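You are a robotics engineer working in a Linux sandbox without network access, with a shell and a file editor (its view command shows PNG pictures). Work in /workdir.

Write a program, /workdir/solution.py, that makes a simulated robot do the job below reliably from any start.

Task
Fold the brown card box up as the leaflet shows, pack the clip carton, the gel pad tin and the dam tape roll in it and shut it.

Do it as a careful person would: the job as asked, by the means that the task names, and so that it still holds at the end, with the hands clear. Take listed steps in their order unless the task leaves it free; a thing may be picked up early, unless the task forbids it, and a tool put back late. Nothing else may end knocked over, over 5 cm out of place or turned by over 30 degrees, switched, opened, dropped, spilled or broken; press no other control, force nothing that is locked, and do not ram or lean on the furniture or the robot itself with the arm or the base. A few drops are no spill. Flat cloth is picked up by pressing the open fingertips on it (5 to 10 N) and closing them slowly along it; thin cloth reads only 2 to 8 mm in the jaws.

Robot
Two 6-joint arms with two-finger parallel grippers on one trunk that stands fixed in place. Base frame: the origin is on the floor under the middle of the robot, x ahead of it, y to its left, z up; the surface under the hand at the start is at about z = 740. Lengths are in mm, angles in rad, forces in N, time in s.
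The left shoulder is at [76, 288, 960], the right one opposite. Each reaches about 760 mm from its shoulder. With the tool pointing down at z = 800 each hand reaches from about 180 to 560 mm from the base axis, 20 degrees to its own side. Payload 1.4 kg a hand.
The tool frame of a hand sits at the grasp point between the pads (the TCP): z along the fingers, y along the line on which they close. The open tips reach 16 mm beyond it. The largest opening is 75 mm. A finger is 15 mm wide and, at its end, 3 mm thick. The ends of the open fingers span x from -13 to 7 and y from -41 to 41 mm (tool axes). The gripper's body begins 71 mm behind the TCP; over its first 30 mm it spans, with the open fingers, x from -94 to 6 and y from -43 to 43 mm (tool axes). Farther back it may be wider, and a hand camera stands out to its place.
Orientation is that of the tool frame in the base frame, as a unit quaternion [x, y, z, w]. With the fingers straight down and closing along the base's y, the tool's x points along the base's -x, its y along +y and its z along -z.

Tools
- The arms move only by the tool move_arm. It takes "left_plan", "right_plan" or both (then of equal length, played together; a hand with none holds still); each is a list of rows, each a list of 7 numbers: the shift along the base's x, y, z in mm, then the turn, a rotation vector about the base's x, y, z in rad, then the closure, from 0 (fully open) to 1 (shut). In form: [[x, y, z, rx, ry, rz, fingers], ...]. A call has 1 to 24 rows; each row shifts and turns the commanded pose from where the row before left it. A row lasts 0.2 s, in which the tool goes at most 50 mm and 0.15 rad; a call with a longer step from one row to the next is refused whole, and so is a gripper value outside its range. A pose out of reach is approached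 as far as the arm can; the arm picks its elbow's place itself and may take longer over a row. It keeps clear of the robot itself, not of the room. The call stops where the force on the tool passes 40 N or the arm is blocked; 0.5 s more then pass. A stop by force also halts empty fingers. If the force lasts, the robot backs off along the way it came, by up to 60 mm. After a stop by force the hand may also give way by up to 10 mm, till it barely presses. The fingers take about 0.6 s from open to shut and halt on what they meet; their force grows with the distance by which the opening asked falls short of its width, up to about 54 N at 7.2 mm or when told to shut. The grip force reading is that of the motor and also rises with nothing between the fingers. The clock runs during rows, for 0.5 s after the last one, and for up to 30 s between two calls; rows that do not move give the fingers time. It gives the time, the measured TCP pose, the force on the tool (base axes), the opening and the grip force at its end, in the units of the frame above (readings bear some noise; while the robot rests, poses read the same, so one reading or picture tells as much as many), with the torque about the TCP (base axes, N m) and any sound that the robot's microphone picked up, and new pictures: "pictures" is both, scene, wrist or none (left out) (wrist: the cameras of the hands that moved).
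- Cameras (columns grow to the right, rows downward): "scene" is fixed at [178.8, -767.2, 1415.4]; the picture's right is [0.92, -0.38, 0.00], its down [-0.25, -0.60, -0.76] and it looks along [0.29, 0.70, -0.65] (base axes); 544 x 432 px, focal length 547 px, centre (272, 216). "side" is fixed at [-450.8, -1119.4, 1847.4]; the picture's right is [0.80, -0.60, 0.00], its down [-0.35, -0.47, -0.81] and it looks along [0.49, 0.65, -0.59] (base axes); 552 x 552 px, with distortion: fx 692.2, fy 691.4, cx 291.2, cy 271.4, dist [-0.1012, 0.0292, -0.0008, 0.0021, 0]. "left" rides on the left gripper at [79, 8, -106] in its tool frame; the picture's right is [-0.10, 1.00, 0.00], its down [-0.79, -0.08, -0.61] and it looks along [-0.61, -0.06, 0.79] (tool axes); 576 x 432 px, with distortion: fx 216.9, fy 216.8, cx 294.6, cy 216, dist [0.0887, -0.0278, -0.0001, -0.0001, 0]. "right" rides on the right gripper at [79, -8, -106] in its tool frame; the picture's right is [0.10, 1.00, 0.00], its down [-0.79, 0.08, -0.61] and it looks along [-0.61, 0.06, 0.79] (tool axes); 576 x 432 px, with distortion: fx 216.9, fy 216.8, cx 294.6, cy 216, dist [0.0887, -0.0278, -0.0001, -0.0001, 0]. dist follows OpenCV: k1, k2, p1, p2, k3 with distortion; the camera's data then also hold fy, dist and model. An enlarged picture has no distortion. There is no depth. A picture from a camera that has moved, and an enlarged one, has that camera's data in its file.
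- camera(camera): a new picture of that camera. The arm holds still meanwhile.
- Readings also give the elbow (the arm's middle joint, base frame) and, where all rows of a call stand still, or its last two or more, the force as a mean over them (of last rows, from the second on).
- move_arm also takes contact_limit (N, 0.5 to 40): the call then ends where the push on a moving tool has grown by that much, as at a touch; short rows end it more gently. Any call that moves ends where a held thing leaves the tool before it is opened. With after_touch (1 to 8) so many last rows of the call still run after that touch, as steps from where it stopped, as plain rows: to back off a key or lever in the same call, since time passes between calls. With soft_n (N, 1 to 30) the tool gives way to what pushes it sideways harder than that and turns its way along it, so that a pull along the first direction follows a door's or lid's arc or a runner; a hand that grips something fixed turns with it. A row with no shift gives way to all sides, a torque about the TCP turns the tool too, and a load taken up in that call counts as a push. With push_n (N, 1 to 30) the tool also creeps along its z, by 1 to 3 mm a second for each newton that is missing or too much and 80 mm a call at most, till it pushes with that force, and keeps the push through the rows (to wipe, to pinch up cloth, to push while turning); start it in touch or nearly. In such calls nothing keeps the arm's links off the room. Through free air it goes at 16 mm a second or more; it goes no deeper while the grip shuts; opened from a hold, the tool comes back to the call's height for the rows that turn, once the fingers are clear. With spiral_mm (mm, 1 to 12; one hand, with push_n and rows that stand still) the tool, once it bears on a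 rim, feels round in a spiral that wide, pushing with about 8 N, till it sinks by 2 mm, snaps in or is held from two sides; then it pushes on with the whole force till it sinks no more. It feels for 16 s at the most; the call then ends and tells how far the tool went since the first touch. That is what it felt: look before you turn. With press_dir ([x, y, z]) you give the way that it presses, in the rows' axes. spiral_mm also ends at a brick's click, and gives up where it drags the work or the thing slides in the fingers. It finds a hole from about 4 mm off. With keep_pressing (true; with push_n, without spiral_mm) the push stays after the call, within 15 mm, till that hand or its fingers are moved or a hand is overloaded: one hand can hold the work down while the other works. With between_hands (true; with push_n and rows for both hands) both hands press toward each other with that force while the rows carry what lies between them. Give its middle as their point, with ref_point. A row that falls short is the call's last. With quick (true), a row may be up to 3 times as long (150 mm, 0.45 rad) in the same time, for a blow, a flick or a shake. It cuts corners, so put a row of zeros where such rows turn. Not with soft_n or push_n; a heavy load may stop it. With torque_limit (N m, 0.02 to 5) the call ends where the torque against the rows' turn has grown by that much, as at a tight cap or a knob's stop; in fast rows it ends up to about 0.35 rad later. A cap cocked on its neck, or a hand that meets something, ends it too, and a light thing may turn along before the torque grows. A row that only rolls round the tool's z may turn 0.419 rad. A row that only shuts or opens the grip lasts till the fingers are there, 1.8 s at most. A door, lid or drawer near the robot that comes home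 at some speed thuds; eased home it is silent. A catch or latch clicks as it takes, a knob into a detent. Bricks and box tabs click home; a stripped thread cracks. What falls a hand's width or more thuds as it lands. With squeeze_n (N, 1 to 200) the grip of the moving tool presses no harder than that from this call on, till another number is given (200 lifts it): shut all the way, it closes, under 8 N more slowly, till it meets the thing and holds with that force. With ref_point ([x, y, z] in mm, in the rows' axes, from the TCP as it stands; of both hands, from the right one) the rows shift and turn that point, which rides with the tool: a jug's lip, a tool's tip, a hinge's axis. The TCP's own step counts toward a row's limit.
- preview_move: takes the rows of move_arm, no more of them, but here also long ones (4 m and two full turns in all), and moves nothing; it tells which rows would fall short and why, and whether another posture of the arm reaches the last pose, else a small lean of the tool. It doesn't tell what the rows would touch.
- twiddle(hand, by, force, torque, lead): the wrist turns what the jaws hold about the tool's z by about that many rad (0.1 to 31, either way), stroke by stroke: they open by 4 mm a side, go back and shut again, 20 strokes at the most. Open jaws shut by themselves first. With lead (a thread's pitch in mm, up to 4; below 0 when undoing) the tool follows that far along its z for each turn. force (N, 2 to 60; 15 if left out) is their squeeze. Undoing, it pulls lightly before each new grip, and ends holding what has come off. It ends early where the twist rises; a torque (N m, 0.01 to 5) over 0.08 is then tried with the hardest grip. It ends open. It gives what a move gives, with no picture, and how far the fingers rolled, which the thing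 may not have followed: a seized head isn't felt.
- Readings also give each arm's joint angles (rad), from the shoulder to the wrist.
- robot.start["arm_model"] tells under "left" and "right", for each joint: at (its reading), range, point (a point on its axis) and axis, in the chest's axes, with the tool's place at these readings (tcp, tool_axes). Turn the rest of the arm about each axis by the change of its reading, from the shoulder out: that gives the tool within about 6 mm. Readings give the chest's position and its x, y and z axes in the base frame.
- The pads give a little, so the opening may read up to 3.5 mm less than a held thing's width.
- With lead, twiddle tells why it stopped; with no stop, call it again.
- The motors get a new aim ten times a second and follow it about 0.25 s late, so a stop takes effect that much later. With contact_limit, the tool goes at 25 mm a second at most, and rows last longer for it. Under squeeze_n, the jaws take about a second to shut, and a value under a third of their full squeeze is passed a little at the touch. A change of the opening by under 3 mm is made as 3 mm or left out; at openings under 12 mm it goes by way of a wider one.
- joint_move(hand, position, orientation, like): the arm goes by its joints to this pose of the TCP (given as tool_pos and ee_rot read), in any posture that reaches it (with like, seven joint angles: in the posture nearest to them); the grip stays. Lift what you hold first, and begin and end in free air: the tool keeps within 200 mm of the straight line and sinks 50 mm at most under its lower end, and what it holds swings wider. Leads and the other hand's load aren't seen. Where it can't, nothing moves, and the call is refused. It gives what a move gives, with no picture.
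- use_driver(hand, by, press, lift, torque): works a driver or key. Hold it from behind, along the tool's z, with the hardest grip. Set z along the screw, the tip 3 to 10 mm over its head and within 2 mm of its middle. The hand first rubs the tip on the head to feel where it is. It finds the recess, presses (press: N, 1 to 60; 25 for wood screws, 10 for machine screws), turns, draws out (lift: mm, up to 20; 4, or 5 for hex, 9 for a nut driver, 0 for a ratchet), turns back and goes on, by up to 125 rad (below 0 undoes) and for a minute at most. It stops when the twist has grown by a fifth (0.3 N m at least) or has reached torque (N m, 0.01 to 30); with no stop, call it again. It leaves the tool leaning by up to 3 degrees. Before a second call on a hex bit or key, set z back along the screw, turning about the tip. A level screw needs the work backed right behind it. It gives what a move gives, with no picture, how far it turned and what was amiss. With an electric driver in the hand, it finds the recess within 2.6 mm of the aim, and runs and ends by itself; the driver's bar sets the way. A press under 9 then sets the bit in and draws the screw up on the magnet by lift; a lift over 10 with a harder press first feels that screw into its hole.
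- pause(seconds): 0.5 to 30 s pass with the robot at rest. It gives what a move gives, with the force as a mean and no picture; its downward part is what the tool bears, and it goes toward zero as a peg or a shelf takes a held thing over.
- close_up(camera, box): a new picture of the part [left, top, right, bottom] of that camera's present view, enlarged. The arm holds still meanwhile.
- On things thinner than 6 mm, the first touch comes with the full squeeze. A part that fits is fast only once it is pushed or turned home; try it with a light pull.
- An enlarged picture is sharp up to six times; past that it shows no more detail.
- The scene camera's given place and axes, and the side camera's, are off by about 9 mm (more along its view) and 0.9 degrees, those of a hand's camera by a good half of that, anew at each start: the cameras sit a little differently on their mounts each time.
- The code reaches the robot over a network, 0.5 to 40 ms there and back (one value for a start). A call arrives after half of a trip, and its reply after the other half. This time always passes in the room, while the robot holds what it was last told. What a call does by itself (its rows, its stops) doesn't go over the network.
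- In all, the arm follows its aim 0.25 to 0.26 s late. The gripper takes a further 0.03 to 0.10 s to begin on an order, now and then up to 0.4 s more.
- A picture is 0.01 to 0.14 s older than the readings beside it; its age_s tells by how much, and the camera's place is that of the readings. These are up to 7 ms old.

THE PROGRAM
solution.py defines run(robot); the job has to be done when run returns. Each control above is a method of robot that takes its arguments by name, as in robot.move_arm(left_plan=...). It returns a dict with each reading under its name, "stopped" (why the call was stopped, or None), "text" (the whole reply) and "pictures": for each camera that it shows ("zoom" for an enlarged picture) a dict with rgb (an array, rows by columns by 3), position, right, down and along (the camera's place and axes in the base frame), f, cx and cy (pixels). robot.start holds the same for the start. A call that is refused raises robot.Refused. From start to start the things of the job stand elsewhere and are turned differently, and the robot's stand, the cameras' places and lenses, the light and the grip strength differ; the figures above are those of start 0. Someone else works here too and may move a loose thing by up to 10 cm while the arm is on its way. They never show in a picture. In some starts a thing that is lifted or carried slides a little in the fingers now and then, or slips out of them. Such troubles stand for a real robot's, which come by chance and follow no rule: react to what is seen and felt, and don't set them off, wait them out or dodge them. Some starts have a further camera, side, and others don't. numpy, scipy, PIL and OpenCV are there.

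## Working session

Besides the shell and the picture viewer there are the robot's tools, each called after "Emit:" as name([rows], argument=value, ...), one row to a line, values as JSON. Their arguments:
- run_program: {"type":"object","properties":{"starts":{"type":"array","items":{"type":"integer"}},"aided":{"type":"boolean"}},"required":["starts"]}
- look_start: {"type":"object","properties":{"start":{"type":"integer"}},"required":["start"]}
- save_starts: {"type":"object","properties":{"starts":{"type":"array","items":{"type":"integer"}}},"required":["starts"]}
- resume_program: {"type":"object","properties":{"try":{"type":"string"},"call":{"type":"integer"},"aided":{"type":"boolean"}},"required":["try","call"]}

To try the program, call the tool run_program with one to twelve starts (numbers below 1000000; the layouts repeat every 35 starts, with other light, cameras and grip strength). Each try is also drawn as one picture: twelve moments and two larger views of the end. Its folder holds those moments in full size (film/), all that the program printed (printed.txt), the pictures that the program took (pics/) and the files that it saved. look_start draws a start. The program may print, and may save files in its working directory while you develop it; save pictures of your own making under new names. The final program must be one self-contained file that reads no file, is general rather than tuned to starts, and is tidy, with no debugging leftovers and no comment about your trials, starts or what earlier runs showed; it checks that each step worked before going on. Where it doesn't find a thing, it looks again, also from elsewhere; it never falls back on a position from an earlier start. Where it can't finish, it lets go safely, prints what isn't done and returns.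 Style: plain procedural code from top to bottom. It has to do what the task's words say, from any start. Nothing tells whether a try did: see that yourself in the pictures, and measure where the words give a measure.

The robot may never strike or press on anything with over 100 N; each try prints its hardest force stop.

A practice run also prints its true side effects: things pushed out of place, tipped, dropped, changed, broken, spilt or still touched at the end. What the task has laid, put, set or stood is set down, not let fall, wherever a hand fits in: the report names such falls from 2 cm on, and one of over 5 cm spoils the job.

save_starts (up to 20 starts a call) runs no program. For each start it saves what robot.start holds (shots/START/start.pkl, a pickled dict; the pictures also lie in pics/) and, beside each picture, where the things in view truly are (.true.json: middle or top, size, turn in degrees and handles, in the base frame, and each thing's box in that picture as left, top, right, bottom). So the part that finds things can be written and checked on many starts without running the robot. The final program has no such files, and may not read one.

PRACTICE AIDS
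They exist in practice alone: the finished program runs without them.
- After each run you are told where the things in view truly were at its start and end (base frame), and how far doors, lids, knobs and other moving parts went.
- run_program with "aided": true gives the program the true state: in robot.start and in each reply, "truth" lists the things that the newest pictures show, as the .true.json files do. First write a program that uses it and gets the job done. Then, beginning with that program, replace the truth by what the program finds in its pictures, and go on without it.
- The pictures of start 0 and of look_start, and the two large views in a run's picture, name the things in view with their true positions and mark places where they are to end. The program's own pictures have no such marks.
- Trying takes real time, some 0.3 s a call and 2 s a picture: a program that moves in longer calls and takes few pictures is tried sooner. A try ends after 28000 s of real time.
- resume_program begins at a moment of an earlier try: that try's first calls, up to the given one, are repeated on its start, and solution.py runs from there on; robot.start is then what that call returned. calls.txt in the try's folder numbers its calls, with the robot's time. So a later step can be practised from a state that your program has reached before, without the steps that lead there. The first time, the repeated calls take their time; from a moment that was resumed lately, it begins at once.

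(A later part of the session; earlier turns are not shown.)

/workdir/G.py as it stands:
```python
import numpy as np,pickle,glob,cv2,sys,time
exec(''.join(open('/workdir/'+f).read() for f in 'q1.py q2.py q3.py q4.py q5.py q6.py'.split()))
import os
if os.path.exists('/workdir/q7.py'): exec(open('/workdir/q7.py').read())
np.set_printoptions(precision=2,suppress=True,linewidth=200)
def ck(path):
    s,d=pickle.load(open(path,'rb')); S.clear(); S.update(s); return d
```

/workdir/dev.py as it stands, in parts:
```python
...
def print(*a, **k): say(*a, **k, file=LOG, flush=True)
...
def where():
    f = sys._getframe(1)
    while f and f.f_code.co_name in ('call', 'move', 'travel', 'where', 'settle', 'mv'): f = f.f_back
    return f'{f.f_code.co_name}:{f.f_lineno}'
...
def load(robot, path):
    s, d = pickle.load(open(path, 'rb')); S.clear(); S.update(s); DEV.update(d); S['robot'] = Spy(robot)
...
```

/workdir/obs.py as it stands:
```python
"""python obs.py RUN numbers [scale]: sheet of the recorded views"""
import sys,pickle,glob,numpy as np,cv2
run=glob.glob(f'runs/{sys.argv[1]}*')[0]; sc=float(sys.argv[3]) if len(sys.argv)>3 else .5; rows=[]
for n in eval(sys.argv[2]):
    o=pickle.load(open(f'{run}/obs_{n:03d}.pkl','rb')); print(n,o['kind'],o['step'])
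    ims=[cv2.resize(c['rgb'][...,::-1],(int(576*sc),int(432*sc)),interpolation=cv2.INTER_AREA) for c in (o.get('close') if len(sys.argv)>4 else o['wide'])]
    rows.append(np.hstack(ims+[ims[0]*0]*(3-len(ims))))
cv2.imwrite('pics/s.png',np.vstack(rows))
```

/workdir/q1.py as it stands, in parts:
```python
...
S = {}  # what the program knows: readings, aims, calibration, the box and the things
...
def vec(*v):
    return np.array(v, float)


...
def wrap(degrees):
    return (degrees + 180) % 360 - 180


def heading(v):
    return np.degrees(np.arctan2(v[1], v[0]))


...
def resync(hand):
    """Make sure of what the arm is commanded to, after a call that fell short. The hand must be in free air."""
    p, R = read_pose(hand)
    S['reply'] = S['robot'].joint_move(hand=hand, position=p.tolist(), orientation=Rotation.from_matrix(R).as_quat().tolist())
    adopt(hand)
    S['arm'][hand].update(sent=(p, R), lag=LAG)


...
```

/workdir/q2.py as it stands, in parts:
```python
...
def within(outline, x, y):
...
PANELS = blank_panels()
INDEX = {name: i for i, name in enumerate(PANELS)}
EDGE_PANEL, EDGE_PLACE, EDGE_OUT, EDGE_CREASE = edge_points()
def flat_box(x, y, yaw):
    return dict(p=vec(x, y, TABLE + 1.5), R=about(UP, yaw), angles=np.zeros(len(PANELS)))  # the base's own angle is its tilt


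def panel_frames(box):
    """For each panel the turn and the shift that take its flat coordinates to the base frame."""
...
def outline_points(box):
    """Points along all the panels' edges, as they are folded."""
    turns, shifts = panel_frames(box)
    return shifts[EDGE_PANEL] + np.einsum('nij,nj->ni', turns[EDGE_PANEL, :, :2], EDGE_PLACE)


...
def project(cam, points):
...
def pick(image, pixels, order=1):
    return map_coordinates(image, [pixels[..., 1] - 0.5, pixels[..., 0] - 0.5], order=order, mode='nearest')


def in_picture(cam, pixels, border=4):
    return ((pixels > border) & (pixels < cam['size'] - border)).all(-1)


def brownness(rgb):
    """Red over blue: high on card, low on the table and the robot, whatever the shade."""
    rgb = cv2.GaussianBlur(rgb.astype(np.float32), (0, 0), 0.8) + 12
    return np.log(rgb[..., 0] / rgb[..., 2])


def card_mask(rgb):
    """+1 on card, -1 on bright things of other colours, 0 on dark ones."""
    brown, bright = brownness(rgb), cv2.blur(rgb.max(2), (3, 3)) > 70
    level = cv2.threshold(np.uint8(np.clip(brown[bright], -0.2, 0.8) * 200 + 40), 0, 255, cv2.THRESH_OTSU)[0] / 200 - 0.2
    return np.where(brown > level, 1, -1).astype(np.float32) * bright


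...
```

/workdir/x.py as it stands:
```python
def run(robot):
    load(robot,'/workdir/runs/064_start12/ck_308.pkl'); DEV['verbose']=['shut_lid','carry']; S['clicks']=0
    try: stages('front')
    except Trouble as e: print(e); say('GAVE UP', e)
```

View /workdir/pics/s.png

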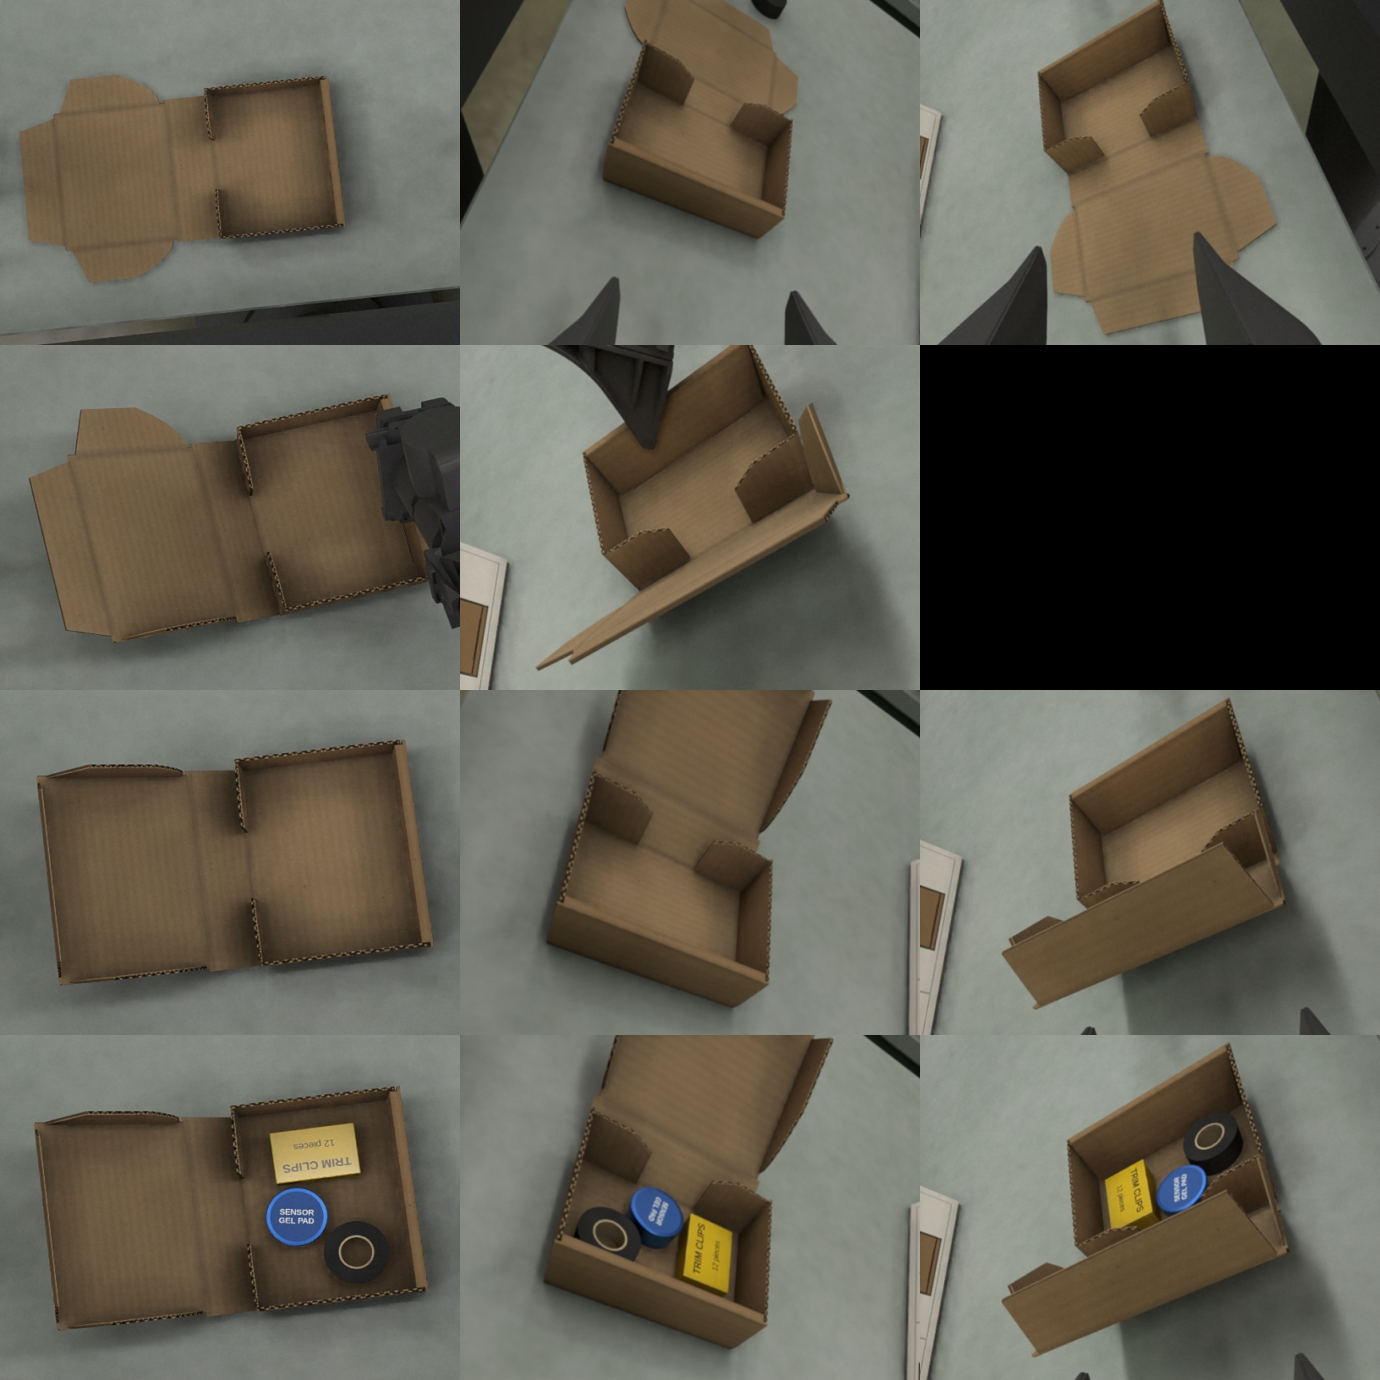

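```bash
cd /workdir && cat > q7.py <<'EOF'


# ---------------------------------------------------------------- seeing the box

def label_map():
    x, y = np.meshgrid(np.arange(-150, 151), np.arange(-190, 301), indexing='ij')
    return sum((i + 1) * within(panel[3], x + 0.01, y + 0.01) for i, panel in enumerate(PANELS.values())) - 1


LABELS = label_map()


def card_along(frames, eye, points):
    """For each panel, how far behind each point the line of sight meets it (infinite where it doesn't)."""
    turns, shifts = frames
    start, rays = np.einsum('pji,pj->pi', turns, eye - shifts)[:, None], (points - eye) @ turns
    share = -start[..., 2] / (rays[..., 2] + 1e-9)
    x, y = (np.clip(start[..., i] + share * rays[..., i] + low + 0.5, 0, LABELS.shape[i] - 1).astype(int) for i, low in enumerate((150, 190)))
    hit = (LABELS[x, y] == np.arange(len(turns))[:, None]) & (share > 0)
    return np.where(hit, (share - 1) * np.linalg.norm(points - eye, axis=1), np.inf)


def prepared(cam):
    """A camera with the images that the box is fitted to."""
    rgb = cam['rgb'].astype(np.float32)
    scale = np.mean(cam['focal']) / np.linalg.norm(S['box']['p'] - cam['position'])
    robot = cv2.morphologyEx(np.uint8((rgb.max(2) < 70) & (brownness(cam['rgb']) < 0.2)), cv2.MORPH_OPEN, np.ones((5, 5)))
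    return dict(cam, scale=scale, mask=card_mask(cam['rgb']), free=1 - cv2.dilate(robot, np.ones((5, 5))),
                card=cv2.GaussianBlur(rgb[..., 0] - rgb[..., 2], (0, 0), 0.7) / 14,
                shade=cv2.GaussianBlur(np.log(rgb[..., 0] + 10), (0, 0), max(0.7, scale)) / 0.12)


def contours(cam, frames):
    """The edge points that a camera sees: their panels, flat places, pixels and outward normals, and which have no card behind."""
    turns, shifts = (part[EDGE_PANEL] for part in frames)
    points, out = shifts + np.einsum('nij,nj->ni', turns[..., :2], EDGE_PLACE), np.einsum('nij,nj->ni', turns[..., :2], EDGE_OUT)
    along = np.cross(turns[..., 2], out)
    aside = np.cross(along, points - cam['position'])
    aside *= (np.sign((aside * out).sum(1)) / np.linalg.norm(aside, axis=1))[:, None]
    face = HALF * np.sign((aside * turns[..., 2]).sum(1))
    points = points + face[:, None] * turns[..., 2]
    before, behind = (card_along(frames, cam['position'], points + step * aside).min(0) for step in (-0.5, 3))
    pixels = project(cam, points)
    seen = (before > -6) & (behind > 8) & in_picture(cam, pixels)
    seen[seen] = pick(cam['free'], pixels[seen], 0) > 0
    tangent, outward = (project(cam, (points + step)[seen]) - pixels[seen] for step in (along, aside))
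    normal = tangent[:, ::-1] * [-1, 1]
    normal *= (np.sign((normal * outward).sum(1)) / (np.linalg.norm(normal, axis=1) + 1e-9))[:, None]
    return EDGE_PANEL[seen], np.c_[EDGE_PLACE, face][seen], pixels[seen], normal, np.isinf(behind[seen])


def edge_strength(cam, pixels, normal, outline, offsets):
    """How much the picture looks like a card's edge at offsets along the normals; about 1 for a faint one."""
    line = pixels[:, None] + normal[:, None] * offsets[:, None]
    step = normal[:, None] * max(1, 1.2 * cam['scale'])
    card, shade = (pick(cam[key], line - step) - pick(cam[key], line + step) for key in ('card', 'shade'))
    return np.where(outline[:, None], card, np.abs(shade))


def likeness(cams, box):
    """How well a state of the box agrees with the pictures, by the area that it covers and by its edges."""
    frames, points, total = panel_frames(box), outline_points(box), 0
    for cam in cams:
        pixels, shape = project(cam, points), np.zeros(cam['mask'].shape, np.uint8)
        for i in range(len(PANELS)):
            cv2.fillPoly(shape, [np.int32((pixels[:OUTLINES][EDGE_PANEL[:OUTLINES] == i] - 0.5) * 16)], 1, shift=4)
        strength = edge_strength(cam, *contours(cam, frames)[2:], cam['scale'] * vec(-1.5, 0, 1.5)).max(1)
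        total += cv2.sumElems(cam['mask'] * shape)[0] / cam['scale'] ** 2 / 40 + (np.clip(strength, 0, 1.5) - 0.7).sum()
    return total


def refine(cams, box, spread, reaches):
    """Fit the box's place and angles to the edges near its own. Gives it, and the share of its outline that the pictures bear out."""
    def state(v):
        return dict(flat_box(*v[:3]), angles=v[3:])

    def misfits(v):
        turns, shifts = panel_frames(state(v))
        return np.concatenate([((project(cam, shifts[panel] + np.einsum('nij,nj->ni', turns[panel], place)) - found) * normal).sum(1) / cam['scale']
                               for cam, panel, place, found, normal in matches] + [(v - prior) / np.r_[50, 50, 20, spread]])

    values = prior = np.r_[box['p'][:2], heading(box['R'][:, 0]), box['angles']]
    for reach in reaches:
        matches, outlines, trust, count = [], [], [], 0
        for cam in cams:
            panel, place, pixels, normal, outline = contours(cam, panel_frames(state(values)))
            offsets = np.arange(-reach * cam['scale'] - 1, reach * cam['scale'] + 1.1, 0.5)
            strength = edge_strength(cam, pixels, normal, outline, offsets)
            k = np.clip((strength * np.exp(-0.5 * (offsets / reach / cam['scale']) ** 2)).argmax(1), 1, len(offsets) - 2)
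            a, b, c = (strength[np.arange(len(k)), k + i] for i in (-1, 0, 1))
            found = pixels + normal * (offsets[k] + np.clip(0.25 * (a - c) / np.minimum(a - 2 * b + c, -1e-6), -0.5, 0.5))[:, None]
            ok = (b > 0.6) & (outline | (reach < 7))
            matches.append((cam, panel[ok], place[ok], found[ok], normal[ok]))
            outlines.append(outline[ok])
            count += outline.sum()
        outline, errors = np.concatenate(outlines), misfits(values)
        slopes = np.column_stack([misfits(values + step) - errors for step in np.eye(len(values)) / 100]) * 100
        change = np.zeros(len(values))
        for _ in range(5):
            left = (errors + slopes @ change)[:len(outline)]
            weights = np.r_[np.where(outline, 0.5, 0.25) / np.hypot(1, left / (reach / 4)), np.ones(len(values))]
            change = -np.linalg.lstsq(slopes * weights[:, None], errors * weights, rcond=None)[0]
        values = values + change
    return state(values), (outline & (np.abs(left) < 1.8)).sum() / (count + 20)


HALF = 1.3
OUTLINES = np.flatnonzero(EDGE_PANEL == len(PANELS) - 1).max() + 1
EOF
cat > vt.py <<'EOF'
"""python vt.py RUNS mode: refine from the truth"""
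exec(open('G.py').read())
short = lambda n: ''.join(w[0] for w in n.split()) if n != 'lid' else n
def obs(run,kind='box'):
    for f in sorted(glob.glob(f'runs/{run}/obs_*.pkl')):
        o=pickle.load(open(f,'rb'))
        if o['kind']==kind:
            S.clear(); S.update(o['S']); o['n']=int(f[-7:-4]); o['true']['p']=o['true']['p']+o['off']*[1,1,0]; yield o
def diff(b,t,lim=2.5):
    d=b['angles']-t['angles']
    return f"{b['p'][0]-t['p'][0]:5.1f} {b['p'][1]-t['p'][1]:5.1f} {wrap(heading(b['R'][:,0])-heading(t['R'][:,0])):5.1f} "+' '.join(f"{short(n)}={b['angles'][i]:.0f}({t['angles'][i]:.0f})" for n,i in INDEX.items() if abs(d[i])>lim)
def draw(cams,box,name='pics/s.png',f=1.5):
    ims=[]
    for cam in cams:
        im=cv2.resize(cam['rgb'][...,::-1],None,fx=f,fy=f,interpolation=cv2.INTER_CUBIC); _,_,px,n,ol=contours(cam,panel_frames(box))
        for p,o in zip(px,ol): cv2.circle(im,tuple(np.int32((p*f-.5)*16)),12,(0,0,255) if o else (0,255,0),-1,cv2.LINE_AA,4)
        ims.append(im)
    cv2.imwrite(name,np.hstack(ims))
if __name__=='__main__':
  for run in sys.argv[1].split(','):
    for o in obs(run):
        print(o['n'],o['step'][:24])
        for mode in sys.argv[2].split(','):
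            cams=[prepared(c) for c in {'w':o['wide'],'c':o['close'],'m':o['close'][:1]+o['wide'][1:],'h':o['wide'][1:],'hc':o['close'][1:]}[mode]]
            t=time.time(); b,sup=refine(cams,o['true'],np.full(15,6.),(6,4,3,3)); t1=time.time(); l=likeness(cams,b); t2=time.time()
            print(f'   {mode:2} {sup:.2f}',diff(b,o['true']))
  print(t1-t,t2-t1)
EOF
python vt.py 072_start12 w,c
```

```text
24 roll_front inner wall
   w  0.73   0.9   1.7  -0.5 wt=67(83) iw=100(96) rfe=84(90) lfe=84(90)
   c  0.72   1.0   1.1  -0.3 wt=64(83) iw=99(96) rfe=85(90) lfe=85(90) llw=-3(0)
25 press_tabs wall top
   w  0.79   0.3   1.7  -0.5 wt=73(89) iw=93(90) rfe=84(90) lfe=83(90)
   c  0.73   0.6   1.0  -0.3 wt=78(89) iw=93(90) rfe=85(90) lfe=84(90) llw=-3(0)
26 raise_back back wall
   w  0.69   0.7   0.7  -0.2 wt=96(89) rfe=79(90) lfe=83(90) lbe=87(89) llw=-3(0)
   c  0.74   1.1   0.8  -0.2 wt=86(89) iw=87(90) rfe=80(90) lfe=83(90)
27 hold_front [ 440. -150. 
   w  0.59   0.6  -1.3  -0.2 wt=83(89) rfe=82(90) llw=8(0)
   c  0.59   0.5  -1.5  -0.3 wt=85(89) rfe=83(90) rlw=3(0) lbe=92(89) llw=9(0)
28 fold_wing left lid wing
   w  0.73  -0.2   0.1  -0.5 wt=82(89) rs=85(89) rbe=85(88) ls=96(91) llw=91(89)
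   c  0.67   0.2  -0.8  -0.3 wt=86(89) lid=-4(-0) lf=8(1) rs=84(89) rlw=3(0) ls=95(91) llw=92(89)
29 hold_front [ 400. -120. 
   w  0.70   0.3  -1.3  -0.4 lf=4(1) rs=86(89) rfe=87(90) ls=96(91)
   c  0.66   0.7  -1.6  -0.2 rs=86(89) rfe=87(90) ls=95(91) lbe=86(89)
30 fold_wing right lid wing
   w  0.69   0.4  -0.9  -0.3 lf=3(-1) rs=85(89) ls=96(91)
   c  0.62   0.7  -1.3  -0.2 lf=1(-1) rs=85(89) ls=96(91)
31 shift_by_front [375. -30
   w  0.81   1.9   1.8  -0.3 wt=68(88) iw=100(91) lf=2(-1) rfe=83(90) ls=88(91) lfe=83(90)
   c  0.81   1.3   0.8  -0.2 wt=68(88) iw=98(91) lf=2(-1) rfe=84(90) lfe=84(90)
32 fold_flap lid flap
   w  0.76   0.7   3.5  -0.3 fw=85(89) wt=69(88) iw=99(91) bw=35(38) lid=5(-0) rfe=82(90) lfe=82(90)
   c  0.80  -0.1   1.4  -0.1 wt=66(88) iw=96(91) rfe=84(90) lfe=84(90)
35 carry clip carton
   w  0.87   0.8   1.6  -0.4 wt=67(88) iw=99(91) lid=3(-0) rfe=83(90) lfe=83(90)
   c  0.82   0.6   0.8  -0.4 wt=68(88) iw=98(91) lid=3(-0) rfe=84(90) lfe=84(90)
39 carry gel pad tin
   w  0.86   0.6   1.9  -0.3 fw=87(89) wt=67(88) iw=98(91) lid=3(-0) rfe=83(90) rbe=91(88) lfe=83(90)
   c  0.85   0.3   1.3  -0.4 wt=68(88) iw=97(91) rfe=83(90) rbe=91(88) lfe=83(90)
43 carry dam tape roll
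   w  0.82   0.3   3.6  -0.2 fw=85(89) wt=67(88) iw=97(91) bw=36(38) lid=4(-0) rfe=82(90) lfe=82(90) lbe=92(89)
   c  0.83  -0.6   2.3  -0.3 fw=86(89) wt=66(88) iw=96(91) rfe=83(90) lfe=82(90) lbe=91(89)
45 shut_lid lid
   w  0.79   2.5   2.5  -0.5 fw=86(89) wt=85(88) lid=87(92) rs=93(89) rfe=82(90) rbe=85(89) lfe=82(90) lbe=85(90) llw=84(89)
   c  0.73   2.4   2.0  -0.2 fw=87(89) wt=76(88) rfe=82(90) rbe=84(89) lfe=82(90) lbe=84(90) llw=81(89)
0.3006763458251953 0.0297238826751709
```

```bash
cd /workdir && ls && wc -l q*.py dev.py aid.py x.py G.py vt.py obs.py dry.py && cat mk.sh
```

```text
G.py
aid.py
an1.py
an2.py
an3.py
an4.py
an5.py
cal.pkl
dev.py
dry.py
dv.py
e4.py
lib0.py
lib_box.py
lib_ik.py
lib_mv.py
mk.sh
obs.py
old
p1.py
p2.py
p3.py
p4.py
p5.py
pics
q1.py
q2.py
q3.py
q4.py
q5.py
q6.py
q7.py
runs
sheet.py
shots
solution.py
start0
t10.py
t11.py
t12.py
t13.py
t14.py
t15.py
t5.py
t6.py
t7.py
t8.py
t9.py
vt.py
x.py
x1.py
x2.py
x3.py
x4.py
x5.py
  281 q1.py
  335 q2.py
   91 q3.py
   84 q4.py
  383 q5.py
  243 q6.py
  108 q7.py
   75 dev.py
   18 aid.py
    4 x.py
    7 G.py
   27 vt.py
    8 obs.py
   61 dry.py
 1725 total
#!/bin/bash
cat "$@" > /workdir/solution.py
```

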